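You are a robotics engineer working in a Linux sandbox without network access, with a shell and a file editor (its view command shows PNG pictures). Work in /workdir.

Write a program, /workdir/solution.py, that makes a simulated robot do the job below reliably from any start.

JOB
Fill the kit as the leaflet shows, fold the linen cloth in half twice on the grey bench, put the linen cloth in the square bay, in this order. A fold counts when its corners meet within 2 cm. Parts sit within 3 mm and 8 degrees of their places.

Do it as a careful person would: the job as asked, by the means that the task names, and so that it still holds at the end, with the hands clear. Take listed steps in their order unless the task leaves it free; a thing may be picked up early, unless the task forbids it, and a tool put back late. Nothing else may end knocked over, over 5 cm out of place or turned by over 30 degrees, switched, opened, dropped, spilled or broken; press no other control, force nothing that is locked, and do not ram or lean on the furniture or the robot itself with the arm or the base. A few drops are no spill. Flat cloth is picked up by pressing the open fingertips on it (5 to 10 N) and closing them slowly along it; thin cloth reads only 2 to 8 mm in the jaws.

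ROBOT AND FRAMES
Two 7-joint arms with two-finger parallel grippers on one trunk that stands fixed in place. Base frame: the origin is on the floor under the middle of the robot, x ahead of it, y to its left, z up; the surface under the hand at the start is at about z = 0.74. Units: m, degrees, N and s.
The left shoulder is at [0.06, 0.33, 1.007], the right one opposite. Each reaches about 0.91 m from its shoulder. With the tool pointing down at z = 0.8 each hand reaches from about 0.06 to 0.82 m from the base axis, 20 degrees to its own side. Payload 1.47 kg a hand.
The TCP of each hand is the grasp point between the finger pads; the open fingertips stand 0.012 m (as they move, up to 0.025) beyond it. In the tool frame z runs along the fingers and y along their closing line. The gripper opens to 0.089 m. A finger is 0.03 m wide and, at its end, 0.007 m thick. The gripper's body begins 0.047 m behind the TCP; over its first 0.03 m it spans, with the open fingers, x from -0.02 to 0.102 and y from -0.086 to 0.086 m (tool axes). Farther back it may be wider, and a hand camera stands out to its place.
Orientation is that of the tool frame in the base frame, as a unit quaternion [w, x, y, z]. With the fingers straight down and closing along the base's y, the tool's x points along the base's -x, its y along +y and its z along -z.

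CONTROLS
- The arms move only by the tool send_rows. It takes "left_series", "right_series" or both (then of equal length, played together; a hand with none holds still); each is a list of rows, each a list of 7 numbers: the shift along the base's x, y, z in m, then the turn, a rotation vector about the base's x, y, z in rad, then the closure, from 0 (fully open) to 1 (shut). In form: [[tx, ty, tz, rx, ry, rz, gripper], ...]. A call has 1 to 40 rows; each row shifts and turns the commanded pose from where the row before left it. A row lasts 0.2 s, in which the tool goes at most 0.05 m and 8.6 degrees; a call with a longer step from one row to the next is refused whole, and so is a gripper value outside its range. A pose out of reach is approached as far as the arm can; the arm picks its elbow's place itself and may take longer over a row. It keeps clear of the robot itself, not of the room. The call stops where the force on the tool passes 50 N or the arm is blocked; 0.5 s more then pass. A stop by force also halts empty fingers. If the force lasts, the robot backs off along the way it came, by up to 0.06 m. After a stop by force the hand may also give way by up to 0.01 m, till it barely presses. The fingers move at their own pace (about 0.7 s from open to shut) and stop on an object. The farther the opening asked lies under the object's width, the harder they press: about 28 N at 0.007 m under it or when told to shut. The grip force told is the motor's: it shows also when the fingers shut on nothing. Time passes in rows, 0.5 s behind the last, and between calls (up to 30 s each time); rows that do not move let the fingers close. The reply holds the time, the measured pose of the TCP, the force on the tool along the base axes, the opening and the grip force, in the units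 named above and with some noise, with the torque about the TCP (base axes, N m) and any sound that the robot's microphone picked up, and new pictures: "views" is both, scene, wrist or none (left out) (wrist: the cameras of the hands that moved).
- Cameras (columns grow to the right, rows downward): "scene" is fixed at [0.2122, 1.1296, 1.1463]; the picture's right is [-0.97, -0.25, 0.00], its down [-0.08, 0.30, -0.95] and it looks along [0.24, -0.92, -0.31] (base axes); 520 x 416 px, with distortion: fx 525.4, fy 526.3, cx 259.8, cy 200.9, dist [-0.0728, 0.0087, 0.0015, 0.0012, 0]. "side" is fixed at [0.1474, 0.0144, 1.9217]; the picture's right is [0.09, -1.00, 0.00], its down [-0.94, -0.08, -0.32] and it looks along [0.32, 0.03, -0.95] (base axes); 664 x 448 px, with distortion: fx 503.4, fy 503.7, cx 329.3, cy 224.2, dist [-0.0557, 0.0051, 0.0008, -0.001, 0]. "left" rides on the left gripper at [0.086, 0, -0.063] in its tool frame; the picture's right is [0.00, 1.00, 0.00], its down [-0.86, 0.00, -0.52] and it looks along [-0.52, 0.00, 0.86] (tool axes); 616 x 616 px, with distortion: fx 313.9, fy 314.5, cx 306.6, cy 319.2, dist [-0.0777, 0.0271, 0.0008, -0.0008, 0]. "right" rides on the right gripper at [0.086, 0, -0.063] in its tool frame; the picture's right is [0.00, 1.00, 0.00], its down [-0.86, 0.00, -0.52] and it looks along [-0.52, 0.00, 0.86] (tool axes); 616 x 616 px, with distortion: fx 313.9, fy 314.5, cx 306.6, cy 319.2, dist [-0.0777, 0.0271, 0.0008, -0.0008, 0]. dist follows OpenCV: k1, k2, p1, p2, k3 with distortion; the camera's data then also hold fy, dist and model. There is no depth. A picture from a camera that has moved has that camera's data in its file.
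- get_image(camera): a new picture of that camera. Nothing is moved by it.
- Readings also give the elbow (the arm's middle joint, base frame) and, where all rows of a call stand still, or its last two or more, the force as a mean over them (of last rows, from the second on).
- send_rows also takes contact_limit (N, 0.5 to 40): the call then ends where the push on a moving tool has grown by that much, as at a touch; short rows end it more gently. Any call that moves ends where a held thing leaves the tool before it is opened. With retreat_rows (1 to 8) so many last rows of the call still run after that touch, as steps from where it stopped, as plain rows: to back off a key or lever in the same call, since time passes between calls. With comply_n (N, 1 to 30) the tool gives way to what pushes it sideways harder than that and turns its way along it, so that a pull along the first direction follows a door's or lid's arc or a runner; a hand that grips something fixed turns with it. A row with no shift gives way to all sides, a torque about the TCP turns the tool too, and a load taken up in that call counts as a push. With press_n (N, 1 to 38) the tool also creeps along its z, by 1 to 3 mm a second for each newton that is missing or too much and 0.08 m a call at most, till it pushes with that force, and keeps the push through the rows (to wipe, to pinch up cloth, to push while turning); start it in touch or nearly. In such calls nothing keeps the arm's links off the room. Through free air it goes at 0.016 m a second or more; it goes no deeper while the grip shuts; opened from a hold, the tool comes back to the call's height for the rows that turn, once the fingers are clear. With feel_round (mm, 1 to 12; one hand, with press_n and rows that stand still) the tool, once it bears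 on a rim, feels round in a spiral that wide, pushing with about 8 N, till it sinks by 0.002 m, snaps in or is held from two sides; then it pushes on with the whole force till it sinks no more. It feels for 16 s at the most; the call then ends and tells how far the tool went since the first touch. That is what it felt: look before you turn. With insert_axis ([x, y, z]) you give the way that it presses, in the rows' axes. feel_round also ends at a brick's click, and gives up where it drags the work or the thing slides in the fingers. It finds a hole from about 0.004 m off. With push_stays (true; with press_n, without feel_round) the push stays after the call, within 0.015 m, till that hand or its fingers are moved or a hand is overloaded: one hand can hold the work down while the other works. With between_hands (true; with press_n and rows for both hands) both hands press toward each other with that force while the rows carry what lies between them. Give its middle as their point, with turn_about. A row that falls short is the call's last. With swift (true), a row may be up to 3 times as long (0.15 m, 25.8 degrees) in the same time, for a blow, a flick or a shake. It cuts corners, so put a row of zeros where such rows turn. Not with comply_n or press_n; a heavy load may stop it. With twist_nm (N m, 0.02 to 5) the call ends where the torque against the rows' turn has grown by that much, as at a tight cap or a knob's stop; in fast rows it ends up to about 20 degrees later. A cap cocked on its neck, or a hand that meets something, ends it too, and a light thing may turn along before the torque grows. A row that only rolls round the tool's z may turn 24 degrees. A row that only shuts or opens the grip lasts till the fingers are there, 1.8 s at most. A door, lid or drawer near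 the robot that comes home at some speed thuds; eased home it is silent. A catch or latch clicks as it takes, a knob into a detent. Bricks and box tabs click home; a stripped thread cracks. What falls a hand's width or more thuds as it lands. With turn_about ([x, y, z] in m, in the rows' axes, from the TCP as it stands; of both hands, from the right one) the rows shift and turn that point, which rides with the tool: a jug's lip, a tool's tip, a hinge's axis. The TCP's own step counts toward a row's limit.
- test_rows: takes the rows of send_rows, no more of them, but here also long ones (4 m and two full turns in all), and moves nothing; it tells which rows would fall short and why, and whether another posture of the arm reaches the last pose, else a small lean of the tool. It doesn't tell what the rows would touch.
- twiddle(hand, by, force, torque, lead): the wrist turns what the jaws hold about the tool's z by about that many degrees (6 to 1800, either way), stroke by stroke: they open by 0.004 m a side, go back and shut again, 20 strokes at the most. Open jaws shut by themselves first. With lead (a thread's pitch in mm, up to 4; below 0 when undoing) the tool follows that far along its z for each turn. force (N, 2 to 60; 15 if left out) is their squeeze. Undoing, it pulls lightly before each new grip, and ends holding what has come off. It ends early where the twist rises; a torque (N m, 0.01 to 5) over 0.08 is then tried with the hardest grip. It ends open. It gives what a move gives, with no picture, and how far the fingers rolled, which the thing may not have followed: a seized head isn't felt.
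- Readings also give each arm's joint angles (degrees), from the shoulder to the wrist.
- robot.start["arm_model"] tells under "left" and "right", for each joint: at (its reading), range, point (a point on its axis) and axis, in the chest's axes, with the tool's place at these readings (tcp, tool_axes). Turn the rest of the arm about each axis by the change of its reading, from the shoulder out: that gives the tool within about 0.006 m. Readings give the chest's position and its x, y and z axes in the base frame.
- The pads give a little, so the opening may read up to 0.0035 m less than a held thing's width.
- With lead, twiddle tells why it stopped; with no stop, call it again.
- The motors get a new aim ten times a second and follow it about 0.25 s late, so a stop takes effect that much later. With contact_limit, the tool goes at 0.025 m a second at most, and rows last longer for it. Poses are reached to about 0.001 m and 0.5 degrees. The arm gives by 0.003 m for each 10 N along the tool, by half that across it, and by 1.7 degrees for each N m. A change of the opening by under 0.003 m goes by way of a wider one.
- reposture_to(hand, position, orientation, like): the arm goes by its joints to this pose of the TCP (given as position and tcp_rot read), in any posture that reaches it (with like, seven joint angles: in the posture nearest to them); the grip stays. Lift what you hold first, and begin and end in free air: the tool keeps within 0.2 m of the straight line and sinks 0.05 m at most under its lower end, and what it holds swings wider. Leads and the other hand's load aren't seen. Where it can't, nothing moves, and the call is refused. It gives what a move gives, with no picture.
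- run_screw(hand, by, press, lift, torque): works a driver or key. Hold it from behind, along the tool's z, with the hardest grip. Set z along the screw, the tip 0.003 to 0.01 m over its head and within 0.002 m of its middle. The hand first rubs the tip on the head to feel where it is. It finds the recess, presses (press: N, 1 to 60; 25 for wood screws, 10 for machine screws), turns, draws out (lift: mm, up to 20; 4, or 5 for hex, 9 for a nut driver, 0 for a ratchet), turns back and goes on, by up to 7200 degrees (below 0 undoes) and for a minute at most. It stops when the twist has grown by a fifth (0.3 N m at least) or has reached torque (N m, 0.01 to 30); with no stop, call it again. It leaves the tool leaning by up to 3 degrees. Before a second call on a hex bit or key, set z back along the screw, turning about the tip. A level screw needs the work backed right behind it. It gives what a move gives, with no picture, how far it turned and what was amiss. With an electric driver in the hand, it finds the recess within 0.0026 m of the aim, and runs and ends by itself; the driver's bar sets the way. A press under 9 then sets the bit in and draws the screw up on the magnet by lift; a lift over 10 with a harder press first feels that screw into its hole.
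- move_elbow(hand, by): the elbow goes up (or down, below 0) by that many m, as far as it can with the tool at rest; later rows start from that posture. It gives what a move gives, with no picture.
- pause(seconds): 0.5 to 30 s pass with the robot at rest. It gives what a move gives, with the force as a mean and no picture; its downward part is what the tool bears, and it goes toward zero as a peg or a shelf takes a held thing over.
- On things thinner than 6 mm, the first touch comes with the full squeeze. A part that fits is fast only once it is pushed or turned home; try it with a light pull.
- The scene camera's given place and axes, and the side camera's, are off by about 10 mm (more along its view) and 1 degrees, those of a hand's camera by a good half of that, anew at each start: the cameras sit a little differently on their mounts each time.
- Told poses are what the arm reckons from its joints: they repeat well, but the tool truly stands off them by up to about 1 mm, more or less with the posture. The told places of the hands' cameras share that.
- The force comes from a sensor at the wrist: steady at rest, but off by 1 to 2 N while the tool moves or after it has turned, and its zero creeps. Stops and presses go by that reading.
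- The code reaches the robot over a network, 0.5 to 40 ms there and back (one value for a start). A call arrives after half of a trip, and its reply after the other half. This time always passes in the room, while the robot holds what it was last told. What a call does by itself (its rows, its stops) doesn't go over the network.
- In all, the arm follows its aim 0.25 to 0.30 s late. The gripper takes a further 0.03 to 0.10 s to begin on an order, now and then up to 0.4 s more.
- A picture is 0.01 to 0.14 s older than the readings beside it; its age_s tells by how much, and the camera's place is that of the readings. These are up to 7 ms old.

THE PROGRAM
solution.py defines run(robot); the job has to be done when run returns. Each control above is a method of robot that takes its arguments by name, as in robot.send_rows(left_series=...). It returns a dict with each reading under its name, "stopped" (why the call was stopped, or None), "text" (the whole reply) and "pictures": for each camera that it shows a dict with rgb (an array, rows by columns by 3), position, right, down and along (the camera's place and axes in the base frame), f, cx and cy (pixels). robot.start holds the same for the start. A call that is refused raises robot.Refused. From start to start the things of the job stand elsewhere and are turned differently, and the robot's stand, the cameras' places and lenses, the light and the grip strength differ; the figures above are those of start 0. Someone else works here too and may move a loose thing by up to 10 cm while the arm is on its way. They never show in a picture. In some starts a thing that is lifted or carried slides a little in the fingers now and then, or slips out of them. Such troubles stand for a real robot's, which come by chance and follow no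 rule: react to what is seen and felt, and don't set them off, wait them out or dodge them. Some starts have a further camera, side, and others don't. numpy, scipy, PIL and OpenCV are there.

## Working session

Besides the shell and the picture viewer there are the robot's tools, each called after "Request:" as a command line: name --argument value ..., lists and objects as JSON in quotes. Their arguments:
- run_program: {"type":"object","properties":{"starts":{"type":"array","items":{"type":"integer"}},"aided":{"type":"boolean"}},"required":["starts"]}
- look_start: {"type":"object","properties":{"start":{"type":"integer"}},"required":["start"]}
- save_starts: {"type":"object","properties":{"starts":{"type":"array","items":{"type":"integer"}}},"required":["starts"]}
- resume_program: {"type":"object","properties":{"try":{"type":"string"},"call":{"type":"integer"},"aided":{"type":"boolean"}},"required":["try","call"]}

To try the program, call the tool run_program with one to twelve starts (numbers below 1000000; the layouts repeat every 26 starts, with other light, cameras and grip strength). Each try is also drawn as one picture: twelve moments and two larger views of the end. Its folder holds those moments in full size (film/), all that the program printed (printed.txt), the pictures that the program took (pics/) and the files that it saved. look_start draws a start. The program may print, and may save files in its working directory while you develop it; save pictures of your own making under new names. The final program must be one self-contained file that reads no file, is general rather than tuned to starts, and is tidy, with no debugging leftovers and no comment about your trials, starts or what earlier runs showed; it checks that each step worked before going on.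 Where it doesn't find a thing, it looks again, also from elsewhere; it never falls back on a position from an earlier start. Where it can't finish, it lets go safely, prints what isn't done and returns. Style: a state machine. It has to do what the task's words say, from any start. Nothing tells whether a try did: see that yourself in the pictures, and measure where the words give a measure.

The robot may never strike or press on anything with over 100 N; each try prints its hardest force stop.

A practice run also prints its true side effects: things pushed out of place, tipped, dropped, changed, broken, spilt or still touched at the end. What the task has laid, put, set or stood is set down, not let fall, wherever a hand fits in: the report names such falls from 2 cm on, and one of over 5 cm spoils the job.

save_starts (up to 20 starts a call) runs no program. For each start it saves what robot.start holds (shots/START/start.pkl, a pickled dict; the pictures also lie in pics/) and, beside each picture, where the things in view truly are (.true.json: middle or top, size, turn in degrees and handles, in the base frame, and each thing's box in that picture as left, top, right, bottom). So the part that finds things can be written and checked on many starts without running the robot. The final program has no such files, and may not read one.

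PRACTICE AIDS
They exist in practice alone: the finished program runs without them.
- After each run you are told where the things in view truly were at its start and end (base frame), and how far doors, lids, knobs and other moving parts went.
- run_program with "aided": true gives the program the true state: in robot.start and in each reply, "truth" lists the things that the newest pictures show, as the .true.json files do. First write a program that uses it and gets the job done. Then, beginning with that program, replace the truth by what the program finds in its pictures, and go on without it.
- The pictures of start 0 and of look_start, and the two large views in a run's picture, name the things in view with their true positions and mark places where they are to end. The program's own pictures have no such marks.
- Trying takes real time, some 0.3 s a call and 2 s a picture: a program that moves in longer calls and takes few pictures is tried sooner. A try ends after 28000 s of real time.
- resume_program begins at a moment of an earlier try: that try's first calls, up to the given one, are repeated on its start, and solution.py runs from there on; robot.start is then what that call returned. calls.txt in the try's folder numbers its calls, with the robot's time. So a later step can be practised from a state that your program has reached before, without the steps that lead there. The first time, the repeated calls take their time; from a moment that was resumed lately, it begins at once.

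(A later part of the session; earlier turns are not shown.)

Request:
run_program --starts '[0,2,5,9,13,22]' --aided true

```text
start 0: the program ran to its end; ended at 376 s after 191 calls; force stops 0; side effects: none; picture: runs/100_start0/film.png
truly, at the start (base frame, m): green gel jar middle [0.432, 0.355, 0.766], turned -100.0 degrees; blue gel jar middle [0.445, 0.298, 0.766], turned 0.0 degrees; pink gel jar middle [0.364, 0.533, 0.754], turned -78.0 degrees; purple gel jar middle [0.515, 0.377, 0.766], turned 95.0 degrees; beige gel jar middle [0.505, 0.295, 0.766], turned 107.0 degrees; ring mould middle [0.427, 0.523, 0.751], turned 147.0 degrees; mixing beaker middle [0.626, 0.405, 0.772], turned 27.0 degrees; gloss bottle middle [0.385, 0.438, 0.791], turned 125.0 degrees; yellow tint bottle middle [0.377, 0.35, 0.787], turned -49.0 degrees; red tint bottle middle [0.666, 0.339, 0.787], turned 37.0 degrees; small resin bottle middle [0.588, 0.497, 0.787], turned 167.0 degrees; linen cloth middle [0.571, -0.324, 0.76], its own corners [[0.644, -0.424, 0.741], [0.592, -0.345, 0.741], [0.525, -0.253, 0.741], [0.463, -0.361, 0.741]], 25% lying open; grey bench top [0.735, 0.205, 0.74], turned -90.0 degrees; square bay top [0.512, -0.006, 0.757], turned -90.0 degrees; class kit middle [0.512, 0.077, 0.762], turned -90.0 degrees; kit board middle [0.63, 0.175, 0.75], turned -90.0 degrees
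truly, at the end (base frame, m): green gel jar middle [0.432, 0.355, 0.766], turned -100.0 degrees; blue gel jar middle [0.445, 0.298, 0.766], turned 0.0 degrees; pink gel jar middle [0.364, 0.533, 0.754], turned -78.0 degrees; purple gel jar middle [0.515, 0.377, 0.766], turned 95.0 degrees; beige gel jar middle [0.505, 0.295, 0.766], turned 107.0 degrees; ring mould middle [0.427, 0.523, 0.751], turned 147.0 degrees; mixing beaker middle [0.626, 0.405, 0.772], turned 27.0 degrees; gloss bottle middle [0.385, 0.438, 0.791], turned 125.0 degrees; yellow tint bottle middle [0.377, 0.35, 0.787], turned -49.0 degrees; red tint bottle middle [0.666, 0.339, 0.787], turned 37.0 degrees; small resin bottle middle [0.588, 0.497, 0.787], turned 167.0 degrees; linen cloth middle [0.491, -0.19, 0.748], its own corners [[0.424, -0.324, 0.745], [0.428, -0.323, 0.745], [0.426, -0.066, 0.76], [0.427, -0.067, 0.758]], 49% lying open; grey bench top [0.735, 0.205, 0.74], turned -90.0 degrees; square bay top [0.512, -0.006, 0.757], turned -90.0 degrees; class kit middle [0.512, 0.077, 0.762], turned -90.0 degrees; kit board middle [0.63, 0.175, 0.75], turned -90.0 degrees

start 2: the program ran to its end; ended at 350 s after 191 calls; force stops 0; side effects: none; picture: runs/100_start2/film.png
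truly, at the start (base frame, m): green gel jar middle [0.2, 0.454, 0.76], turned 131.0 degrees; blue gel jar middle [0.199, 0.259, 0.76], turned 169.0 degrees; pink gel jar middle [0.48, 0.487, 0.76], turned -24.0 degrees; purple gel jar middle [0.326, 0.443, 0.766], turned -90.0 degrees; beige gel jar middle [0.392, 0.505, 0.754], turned -85.0 degrees; ring mould middle [0.366, 0.33, 0.763], turned -70.0 degrees; mixing beaker middle [0.383, 0.424, 0.772], turned 170.0 degrees; gloss bottle middle [0.295, 0.376, 0.791], turned 142.0 degrees; yellow tint bottle middle [0.297, 0.496, 0.775], turned 105.0 degrees; red tint bottle middle [0.521, 0.418, 0.787], turned 25.0 degrees; small resin bottle middle [0.468, 0.34, 0.799], turned 2.0 degrees; linen cloth middle [0.431, -0.292, 0.754], its own corners [[0.472, -0.403, 0.741], [0.442, -0.321, 0.741], [0.407, -0.197, 0.741], [0.318, -0.243, 0.741]], 27% lying open; grey bench top [0.585, 0.205, 0.74], turned -90.0 degrees; square bay top [0.362, -0.006, 0.757], turned -90.0 degrees; class kit leaflet middle [0.644, 0.175, 0.885], turned -90.0 degrees; class kit middle [0.362, 0.077, 0.762], turned -90.0 degrees
truly, at the end (base frame, m): green gel jar middle [0.2, 0.454, 0.76], turned 131.0 degrees; blue gel jar middle [0.199, 0.259, 0.76], turned 169.0 degrees; pink gel jar middle [0.48, 0.487, 0.76], turned -24.0 degrees; purple gel jar middle [0.326, 0.443, 0.766], turned -90.0 degrees; beige gel jar middle [0.392, 0.505, 0.754], turned -85.0 degrees; ring mould middle [0.366, 0.33, 0.763], turned -70.0 degrees; mixing beaker middle [0.383, 0.424, 0.772], turned 170.0 degrees; gloss bottle middle [0.295, 0.376, 0.791], turned 142.0 degrees; yellow tint bottle middle [0.297, 0.496, 0.775], turned 105.0 degrees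; red tint bottle middle [0.521, 0.418, 0.787], turned 25.0 degrees; small resin bottle middle [0.468, 0.34, 0.799], turned 2.0 degrees; linen cloth middle [0.377, -0.19, 0.749], its own corners [[0.444, -0.323, 0.743], [0.439, -0.321, 0.751], [0.439, -0.063, 0.761], [0.439, -0.064, 0.76]], 47% lying open; grey bench top [0.585, 0.205, 0.74], turned -90.0 degrees; square bay top [0.362, -0.006, 0.757], turned -90.0 degrees; class kit middle [0.362, 0.077, 0.762], turned -90.0 degrees; kit board middle [0.48, 0.175, 0.75], turned -90.0 degrees

start 5: the program ran to its end; ended at 529 s after 220 calls; force stops 0; side effects: none; picture: runs/100_start5/film.png
truly, at the start (base frame, m): green gel jar middle [0.34, 0.569, 0.766], turned -100.0 degrees; blue gel jar middle [0.301, 0.469, 0.761], turned -118.0 degrees; pink gel jar middle [0.331, 0.402, 0.766], turned 57.0 degrees; purple gel jar middle [0.556, 0.465, 0.766], turned -104.0 degrees; beige gel jar middle [0.448, 0.637, 0.754], turned 119.0 degrees; ring mould middle [0.378, 0.632, 0.751], turned -176.0 degrees; mixing beaker middle [0.408, 0.515, 0.772], turned 124.0 degrees; gloss bottle middle [0.415, 0.438, 0.791], turned 23.0 degrees; yellow tint bottle middle [0.629, 0.548, 0.787], turned 125.0 degrees; red tint bottle middle [0.5, 0.454, 0.787], turned 28.0 degrees; small resin bottle middle [0.587, 0.398, 0.799], turned 164.0 degrees; linen cloth middle [0.475, -0.222, 0.756], its own corners [[0.547, -0.303, 0.741], [0.5, -0.211, 0.74], [0.399, -0.146, 0.741], [0.361, -0.242, 0.741]], 27% lying open; grey bench top [0.685, 0.305, 0.74], turned -90.0 degrees; square bay top [0.462, 0.094, 0.757], turned -90.0 degrees; class kit middle [0.462, 0.177, 0.762], turned -90.0 degrees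; kit board middle [0.58, 0.275, 0.75], turned -90.0 degrees
truly, at the end (base frame, m): green gel jar middle [0.34, 0.569, 0.766], turned -100.0 degrees; blue gel jar middle [0.301, 0.469, 0.761], turned -118.0 degrees; pink gel jar middle [0.331, 0.402, 0.766], turned 57.0 degrees; purple gel jar middle [0.556, 0.465, 0.766], turned -104.0 degrees; beige gel jar middle [0.448, 0.637, 0.754], turned 119.0 degrees; ring mould middle [0.378, 0.632, 0.751], turned -176.0 degrees; mixing beaker middle [0.408, 0.515, 0.772], turned 124.0 degrees; gloss bottle middle [0.415, 0.438, 0.791], turned 23.0 degrees; yellow tint bottle middle [0.629, 0.548, 0.787], turned 126.0 degrees; red tint bottle middle [0.5, 0.454, 0.787], turned 28.0 degrees; small resin bottle middle [0.587, 0.398, 0.799], turned 164.0 degrees; linen cloth middle [0.497, -0.196, 0.742], its own corners [[0.331, -0.296, 0.742], [0.445, -0.065, 0.741], [0.679, -0.175, 0.762], [0.479, -0.142, 0.742]], 60% lying open; grey bench top [0.685, 0.305, 0.74], turned -90.0 degrees; square bay top [0.462, 0.093, 0.757], turned -90.0 degrees; class kit middle [0.462, 0.176, 0.762], turned -90.0 degrees; kit board middle [0.58, 0.275, 0.75], turned -90.0 degrees

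start 9: the program ran to its end; ended at 536 s after 218 calls; force stops 0; side effects: none; picture: runs/100_start9/film.png
truly, at the start (base frame, m): green gel jar middle [0.651, 0.492, 0.754], turned 44.0 degrees; blue gel jar middle [0.413, 0.466, 0.754], turned -13.0 degrees; pink gel jar middle [0.481, 0.483, 0.754], turned -7.0 degrees; purple gel jar middle [0.57, 0.443, 0.754], turned -101.0 degrees; beige gel jar middle [0.49, 0.396, 0.766], turned 14.0 degrees; ring mould middle [0.457, 0.261, 0.763], turned -83.0 degrees; mixing beaker middle [0.661, 0.248, 0.772], turned 88.0 degrees; gloss bottle middle [0.402, 0.246, 0.779], turned 158.0 degrees; yellow tint bottle middle [0.717, 0.451, 0.775], turned 44.0 degrees; red tint bottle middle [0.743, 0.387, 0.787], turned -98.0 degrees; small resin bottle middle [0.529, 0.298, 0.799], turned -138.0 degrees; linen cloth middle [0.578, -0.391, 0.759], its own corners [[0.606, -0.505, 0.741], [0.592, -0.412, 0.741], [0.563, -0.293, 0.741], [0.476, -0.424, 0.741]], 26% lying open; grey bench top [0.785, 0.155, 0.74], turned -90.0 degrees; square bay top [0.562, -0.056, 0.757], turned -90.0 degrees; class kit middle [0.562, 0.027, 0.762], turned -90.0 degrees; kit board middle [0.68, 0.125, 0.75], turned -90.0 degrees
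truly, at the end (base frame, m): green gel jar middle [0.651, 0.492, 0.754], turned 44.0 degrees; blue gel jar middle [0.413, 0.466, 0.754], turned -13.0 degrees; pink gel jar middle [0.481, 0.483, 0.754], turned -7.0 degrees; purple gel jar middle [0.57, 0.443, 0.754], turned -101.0 degrees; beige gel jar middle [0.49, 0.396, 0.766], turned 14.0 degrees; ring mould middle [0.457, 0.261, 0.763], turned -83.0 degrees; mixing beaker middle [0.661, 0.248, 0.772], turned 88.0 degrees; gloss bottle middle [0.402, 0.246, 0.779], turned 158.0 degrees; yellow tint bottle middle [0.717, 0.451, 0.775], turned 44.0 degrees; red tint bottle middle [0.743, 0.387, 0.787], turned -98.0 degrees; small resin bottle middle [0.529, 0.298, 0.799], turned -138.0 degrees; linen cloth middle [0.66, -0.345, 0.743], its own corners [[0.562, -0.224, 0.741], [0.574, -0.229, 0.743], [0.646, -0.477, 0.757], [0.639, -0.474, 0.746]], 49% lying open; grey bench top [0.785, 0.155, 0.74], turned -90.0 degrees; square bay top [0.562, -0.056, 0.757], turned -90.0 degrees

start 13: the program ran to its end; ended at 473 s after 216 calls; force stops 1, the hardest at 52 N; side effects: none; picture: runs/100_start13/film.png
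truly, at the start (base frame, m): green gel jar middle [0.377, 0.491, 0.766], turned 99.0 degrees; blue gel jar middle [0.403, 0.395, 0.766], turned -74.0 degrees; pink gel jar middle [0.655, 0.421, 0.766], turned 144.0 degrees; purple gel jar middle [0.451, 0.529, 0.766], turned -169.0 degrees; beige gel jar middle [0.587, 0.594, 0.754], turned 71.0 degrees; ring mould middle [0.476, 0.405, 0.763], turned -90.0 degrees; mixing beaker middle [0.492, 0.609, 0.76], turned 0.0 degrees; gloss bottle middle [0.528, 0.446, 0.791], turned -163.0 degrees; yellow tint bottle middle [0.508, 0.55, 0.787], turned -113.0 degrees; red tint bottle middle [0.655, 0.531, 0.787], turned -177.0 degrees; small resin bottle middle [0.721, 0.568, 0.799], turned 125.0 degrees; linen cloth middle [0.491, -0.214, 0.755], its own corners [[0.57, -0.287, 0.741], [0.511, -0.222, 0.741], [0.418, -0.149, 0.741], [0.383, -0.253, 0.741]], 27% lying open; grey bench top [0.735, 0.305, 0.74], turned -90.0 degrees; square bay top [0.512, 0.094, 0.757], turned -90.0 degrees; class kit middle [0.512, 0.177, 0.762], turned -90.0 degrees; kit board middle [0.63, 0.275, 0.75], turned -90.0 degrees
truly, at the end (base frame, m): green gel jar middle [0.377, 0.491, 0.766], turned 99.0 degrees; blue gel jar middle [0.403, 0.395, 0.766], turned -74.0 degrees; pink gel jar middle [0.655, 0.421, 0.766], turned 144.0 degrees; purple gel jar middle [0.451, 0.529, 0.766], turned -169.0 degrees; beige gel jar middle [0.587, 0.594, 0.754], turned 71.0 degrees; ring mould middle [0.476, 0.405, 0.763], turned -90.0 degrees; mixing beaker middle [0.492, 0.609, 0.76], turned 0.0 degrees; gloss bottle middle [0.528, 0.446, 0.791], turned -163.0 degrees; yellow tint bottle middle [0.508, 0.55, 0.787], turned -113.0 degrees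; red tint bottle middle [0.655, 0.531, 0.787], turned -177.0 degrees; small resin bottle middle [0.721, 0.568, 0.799], turned 125.0 degrees; linen cloth middle [0.418, -0.222, 0.759], its own corners [[0.446, -0.237, 0.756], [0.426, -0.231, 0.741], [0.45, -0.263, 0.755], [0.417, -0.248, 0.755]], 19% lying open; grey bench top [0.735, 0.305, 0.74], turned -90.0 degrees; square bay top [0.512, 0.094, 0.757], turned -90.0 degrees; class kit middle [0.512, 0.177, 0.762], turned -90.0 degrees

start 22: the program ran to its end; ended at 506 s after 219 calls; force stops 0; side effects: none; picture: runs/100_start22/film.png
truly, at the start (base frame, m): green gel jar middle [0.453, 0.238, 0.766], turned -126.0 degrees; blue gel jar middle [0.39, 0.237, 0.766], turned -49.0 degrees; pink gel jar middle [0.541, 0.388, 0.754], turned -39.0 degrees; purple gel jar middle [0.476, 0.293, 0.766], turned -90.0 degrees; beige gel jar middle [0.464, 0.349, 0.754], turned -52.0 degrees; ring mould middle [0.596, 0.295, 0.763], turned 129.0 degrees; mixing beaker middle [0.396, 0.378, 0.76], turned 101.0 degrees; gloss bottle middle [0.715, 0.283, 0.791], turned -176.0 degrees; yellow tint bottle middle [0.417, 0.153, 0.787], turned -138.0 degrees; red tint bottle middle [0.66, 0.291, 0.787], turned -157.0 degrees; small resin bottle middle [0.352, 0.327, 0.787], turned -110.0 degrees; linen cloth middle [0.533, -0.406, 0.756], its own corners [[0.617, -0.468, 0.741], [0.558, -0.398, 0.741], [0.45, -0.349, 0.741], [0.418, -0.462, 0.741]], 30% lying open; grey bench top [0.735, 0.055, 0.74], turned -90.0 degrees; square bay top [0.512, -0.156, 0.757], turned -90.0 degrees; class kit middle [0.512, -0.073, 0.762], turned -90.0 degrees; kit board middle [0.63, 0.025, 0.75], turned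 -90.0 degrees
truly, at the end (base frame, m): green gel jar middle [0.453, 0.238, 0.766], turned -126.0 degrees; blue gel jar middle [0.39, 0.237, 0.766], turned -49.0 degrees; pink gel jar middle [0.541, 0.388, 0.754], turned -39.0 degrees; purple gel jar middle [0.476, 0.293, 0.766], turned -90.0 degrees; beige gel jar middle [0.464, 0.349, 0.754], turned -52.0 degrees; ring mould middle [0.596, 0.295, 0.763], turned 129.0 degrees; mixing beaker middle [0.396, 0.378, 0.76], turned 101.0 degrees; gloss bottle middle [0.715, 0.283, 0.791], turned -176.0 degrees; yellow tint bottle middle [0.417, 0.153, 0.787], turned -138.0 degrees; red tint bottle middle [0.66, 0.291, 0.787], turned -157.0 degrees; small resin bottle middle [0.352, 0.327, 0.787], turned -110.0 degrees; linen cloth middle [0.54, -0.451, 0.742], its own corners [[0.705, -0.519, 0.742], [0.472, -0.633, 0.747], [0.366, -0.385, 0.751], [0.597, -0.275, 0.756]], 96% lying open; grey bench top [0.735, 0.055, 0.74], turned -90.0 degrees; square bay top [0.512, -0.156, 0.757], turned -90.0 degrees; folded green t-shirt middle [0.499, 0.707, 0.771], turned -89.0 degrees; folded green t-shirt middle [0.508, 0.712, 0.75], turned -91.0 degrees
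```

```bash
cd /workdir && ./st 100
```

```text
== 100_start0
  a0.22 210x130 f0.58 S79/c3:1 S77/c0:2 p67/c2:63 p36/c2:27
35 open_cloth
   c2.5 b180 180,0,42>180,0,42 0,0,0>0,0,0 jaw 2.5 6.0
  a0.99 271x275 f0.96 skew 10 true 15 err 2,6,2,16
102 square_cloth
  a0.97 269x273 f0.96 skew -10 true -1 err 3,5,4,15
142 fold_once
   c0.0 b180 0,0,0>0,0,0 0,0,0>0,0,0 jaw 2.0 2.0
  a0.40 141x222 f0.94 STRIP 01 al -1 bk 4 23 al 1 bk 0 z 4,4,19,17
   overhang -23,26,-13
221 fold_twice
FOLD_TWICE: the cloth is not in the fingers
235 recover_cloth
  a0.40 140x222 f0.94 STRIP 01 al -1 bk 4 23 al 0 bk 1 z 4,4,19,17
   overhang -22,27,-13
249 fold_twice
FOLD_TWICE: the cloth is not in the fingers
262 recover_cloth
  a0.40 141x222 f0.94 STRIP 01 al -1 bk 4 23 al 1 bk 1 z 4,4,19,17
   overhang -23,28,-17
277 fold_twice
FOLD_TWICE: the cloth is not in the fingers
  a0.40 140x222 f0.95 STRIP 01 al -1 bk 4 23 al 1 bk 0 z 4,4,19,17
   overhang -22,26,-14
304 fold_twice
FOLD_TWICE: the cloth is not in the fingers
  a0.40 140x222 f0.94 STRIP 01 al -1 bk 4 23 al 1 bk 0 z 4,4,19,17
   overhang -22,26,-14
332 fold_twice
FOLD_TWICE: the cloth is not in the fingers
  a0.40 140x222 f0.95 STRIP 01 al -1 bk 4 23 al 1 bk 1 z 4,4,19,17
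   overhang -22,26,-14
359 fold_twice
FOLD_TWICE: the cloth is not in the fingers
376 give_up
Not done
END 376
== 100_start2
  a0.26 123x229 f0.67 S91/c3:2 S91/c0:2 p59/c2:29 p37/c1:62
35 open_cloth
   c1.6 b12 180,0,15>180,0,15 0,0,15>0,0,15 jaw 2.1 6.7
  a0.96 270x282 f0.92 skew 11 true 15 err 19,6,5,10
92 square_cloth
  a0.97 270x276 f0.95 skew -10 true -2 err 16,7,7,8
129 fold_once
   c2.0 b0 0,0,0>0,0,0 0,0,-15>0,0,-15 jaw 2.3 2.3
  a0.41 142x221 f0.95 STRIP 23 al -1 bk 0 01 al 2 bk 5 z 2,10,20,20
   overhang 10,25,-15
202 fold_twice
FOLD_TWICE: the cloth is not in the fingers
213 recover_cloth
  a0.41 142x221 f0.95 STRIP 23 al -1 bk 1 01 al 2 bk 5 z 2,10,20,19
   overhang 13,25,-16
227 fold_twice
FOLD_TWICE: the cloth is not in the fingers
239 recover_cloth
  a0.41 142x221 f0.94 STRIP 23 al -1 bk 0 01 al 2 bk 5 z 2,10,20,20
   overhang 13,27,-17
253 fold_twice
FOLD_TWICE: the cloth is not in the fingers
  a0.41 143x221 f0.94 STRIP 23 al -1 bk 1 01 al 2 bk 5 z 2,10,20,19
   overhang 13,26,-16
280 fold_twice
FOLD_TWICE: the cloth is not in the fingers
  a0.41 143x221 f0.94 STRIP 23 al -1 bk 0 01 al 2 bk 5 z 2,10,20,20
   overhang 13,26,-16
306 fold_twice
FOLD_TWICE: the cloth is not in the fingers
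  a0.41 142x221 f0.94 STRIP 23 al -1 bk 0 01 al 2 bk 5 z 2,10,20,19
   overhang 13,26,-16
334 fold_twice
FOLD_TWICE: the cloth is not in the fingers
350 give_up
Not done
END 350
== 100_start5
  a0.26 207x151 f0.61 S81/c3:1 p73/c2:63 S73/c0:2 p56/c0:51
34 open_cloth
   c1.1 b180 180,0,30>180,0,30 0,0,0>0,0,0 jaw 1.9 3.1
  a0.83 259x278 f0.83 p95/c2:3 p84/c3:16 p74/c1:2 p62/c0:11
99 open_cloth
   c1.1 b180 180,0,30>180,0,30 0,0,0>0,0,0 jaw 1.9 2.8
  a0.95 276x270 f0.93 skew 16 true 23 err 5,1,4,24
168 square_cloth
  a0.91 269x265 f0.93 skew -15 true 1 err 7,3,2,27
203 fold_once
   c0.0 b180 0,0,0>0,0,0 0,0,0>0,0,0 jaw 1.9 3.7
  a0.37 144x207 f0.91 p73/c3:16 p51/c3:129
275 open_cloth
275 drape_cloth
   c0.0 b180 0,0,0>0,0,0 jaw 3.7
  a0.50 268x186 f0.74 p83/c1:2 p80/c2:6 p47/c3:101 p43/c1:124
328 open_cloth
328 drape_cloth
   c0.0 b180 0,0,0>0,0,0 jaw 1.9
  a0.39 361x126 f0.63 S79/c0:4 p50/c3:101 p47/c2:40 p38/c2:9
382 open_cloth
382 drape_cloth
   c0.0 b180 0,0,0>0,0,0 jaw 3.7
  a0.54 271x162 f0.89 S80/c0:2 S79/c2:120 p49/c1:82 p24/c3:19
436 open_cloth
436 drape_cloth
   c0.0 b180 0,0,0>0,0,0 jaw 1.9
  a0.55 360x171 f0.64 p69/c2:4 p57/c1:77 p53/c3:104 S44/c0:37
490 open_cloth
490 drape_cloth
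   c0.0 b180 0,0,0>0,0,0 jaw 1.5
529 give_up
Not done
END 529
== 100_start9
  a0.22 207x139 f0.55 p95/c2:2 S84/c0:3 p72/c2:79 S59/c3:1
36 open_cloth
  a0.22 226x126 f0.55 p94/c2:2 S88/c0:2 S87/c3:2 p53/c1:81
62 open_cloth
   c4.9 b-168 180,-15,42>180,15,42 0,0,0>0,0,0 jaw 2.0 2.4
  a0.92 279x277 f0.87 p90/c2:2 p73/c1:1 p61/c0:9 p31/c3:41
140 open_cloth
140 drape_cloth
   c2.2 b-180 0,-15,30>0,-30,30 jaw 2.0
  a0.45 362x165 f0.55 p85/c1:27 S84/c0:3 S77/c3:3 p52/c0:53
195 open_cloth
   c4.1 b-180 180,30,42>180,30,42 180,15,0>180,15,0 jaw 6.4 2.4
  a0.99 282x275 f0.93 skew 16 true -0 err 23,5,25,7
266 square_cloth
  a0.98 279x275 f0.93 skew -19 true -26 err 22,6,23,4
309 fold_once
   c1.1 b-180 180,0,30>180,0,30 0,0,0>0,0,0 jaw 2.0 2.4
  a0.42 143x238 f0.90 STRIP 23 al 16 bk -8 01 al 1 bk 3 z 32,34,19,9
   overhang -46,21,-7
377 fold_twice
   bite 1.6 at -45,-160 dir -83
  a0.34 191x187 f0.68 S90/c1:129 S82/c0:8 p65/c3:2 S59/c0:64
421 drape_cloth
   c2.2 b-180 0,-15,30>0,-30,30 jaw 2.4
  a0.50 279x138 f0.95 S85/c1:131 p78/c0:1 p64/c2:13 S48/c3:89
474 open_cloth
   c3.9 b-168 180,0,42>180,15,42 0,0,-15>0,0,-15 jaw 10.4 4.4
536 give_up
Not done
END 536
== 100_start13
SIGHT_RIGHT: the kit does not show
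FIND_CLOTH: the cloth lies at the edge of the pictures
  a0.27 211x143 f0.64 S84/c3:1 S73/c0:11 p61/c2:41 p40/c2:58
51 open_cloth
   c1.4 b-180 180,-15,30>180,-15,30 0,0,0>0,0,0 jaw 2.1 2.8
  a0.99 273x274 f0.96 skew -1 true -1 err 17,7,3,17
118 square_cloth
  a0.97 271x277 f0.94 skew 11 true 8 err 16,5,4,15
154 fold_once
   c0.0 b-180 0,0,0>0,0,0 0,0,0>0,0,0 jaw 2.1 2.1
  a0.41 142x232 f0.91 STRIP 01 al -9 bk 4 23 al 10 bk -2 z 8,4,32,32
   overhang -36,23,-14
218 fold_twice
   bite 3.8 at -35,-160 dir -85
  a0.33 203x174 f0.68 S81/c2:132 S80/c3:3 S70/c3:63 p69/c0:4
258 drape_cloth
   c0.5 b-180 0,0,15>0,0,15 jaw 0.0
DRAPE_CLOTH: the cloth is not in the fingers
277 recover_cloth
  a0.32 215x163 f0.67 S79/c3:3 p78/c0:2 p68/c2:122 S66/c3:64
291 open_cloth
   c2.3 b-180 180,-15,42>180,-15,30 180,0,0>180,0,0 jaw 2.1 2.4
  ! 328.8 ['stopped in row 33 (left hand): the force on the tool passed its limit at 52 N (the readings are from after the stop); the commanded pose is now the measured o
OPEN_CLOTH: stopped in row 33 (left hand): the force on the tool passed its limit at 52 N (the readings are from after the stop); the commanded pose is now the measured o
329 recover_cloth
  a0.15 121x117 f0.80 p47/c3:69 S23/c3:29 p18/c0:64 S12/c0:50
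368 open_cloth
368 drape_cloth
   c0.5 b-180 0,0,15>0,0,15 jaw 2.4
  a0.35 255x150 f0.67 S89/c0:1 p80/c2:27 S70/c3:29 p43/c1:63
415 open_cloth
   c2.3 b-180 180,-15,42>180,-15,30 180,0,0>180,0,0 jaw 2.8 5.9
  ! 447.5 ['stopped in row 26 (left hand): the held thing left the tool; the commanded pose is now the measured one']
OPEN_CLOTH: stopped in row 26 (left hand): the held thing left the tool; the commanded pose is now the measured one
473 give_up
Not done
END 473
== 100_start22
  a0.28 205x152 f0.65 S92/c0:2 S82/c3:2 p66/c2:63 p45/c1:44
34 open_cloth
  a0.30 240x147 f0.62 S88/c0:2 S84/c3:2 p75/c0:48 p62/c2:66
60 open_cloth
   c6.4 b-156 180,-15,42>180,0,42 0,0,-15>0,0,-15 jaw 2.3 2.3
  a0.84 263x275 f0.84 p97/c2:2 p80/c0:46 p78/c0:7 p78/c1:2
139 open_cloth
   c6.0 b-168 180,0,42>180,15,42 180,0,0>180,0,0 jaw 2.0 2.0
  a0.99 275x276 f0.95 skew 11 true 10 err 14,16,8,2
213 square_cloth
  a0.95 271x272 f0.94 skew -14 true -10 err 13,17,3,4
254 fold_once
   c1.5 b180 180,0,30>180,0,30 0,0,0>0,0,0 jaw 2.0 2.0
  a0.42 152x237 f0.85 STRIP 01 al -12 bk -6 23 al 16 bk -35 z 11,0,38,40
322 open_cloth
322 drape_cloth
   c0.1 b180 0,0,0>0,0,0 jaw 2.0
  a0.45 282x139 f0.84 p83/c2:8 S81/c3:3 p62/c2:92 S54/c0:15
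378 open_cloth
  a0.49 291x137 f0.89 p83/c2:9 S82/c0:3 S71/c3:2 p18/c2:86
405 open_cloth
   c6.3 b-156 180,0,42>180,0,42 0,0,-15>0,0,-15 jaw 2.0 2.0
  a0.99 272x276 f0.96 skew 12 true 5 err 14,8,10,17
480 square_cloth
506 give_up
Not done
END 506
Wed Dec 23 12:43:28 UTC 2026
```

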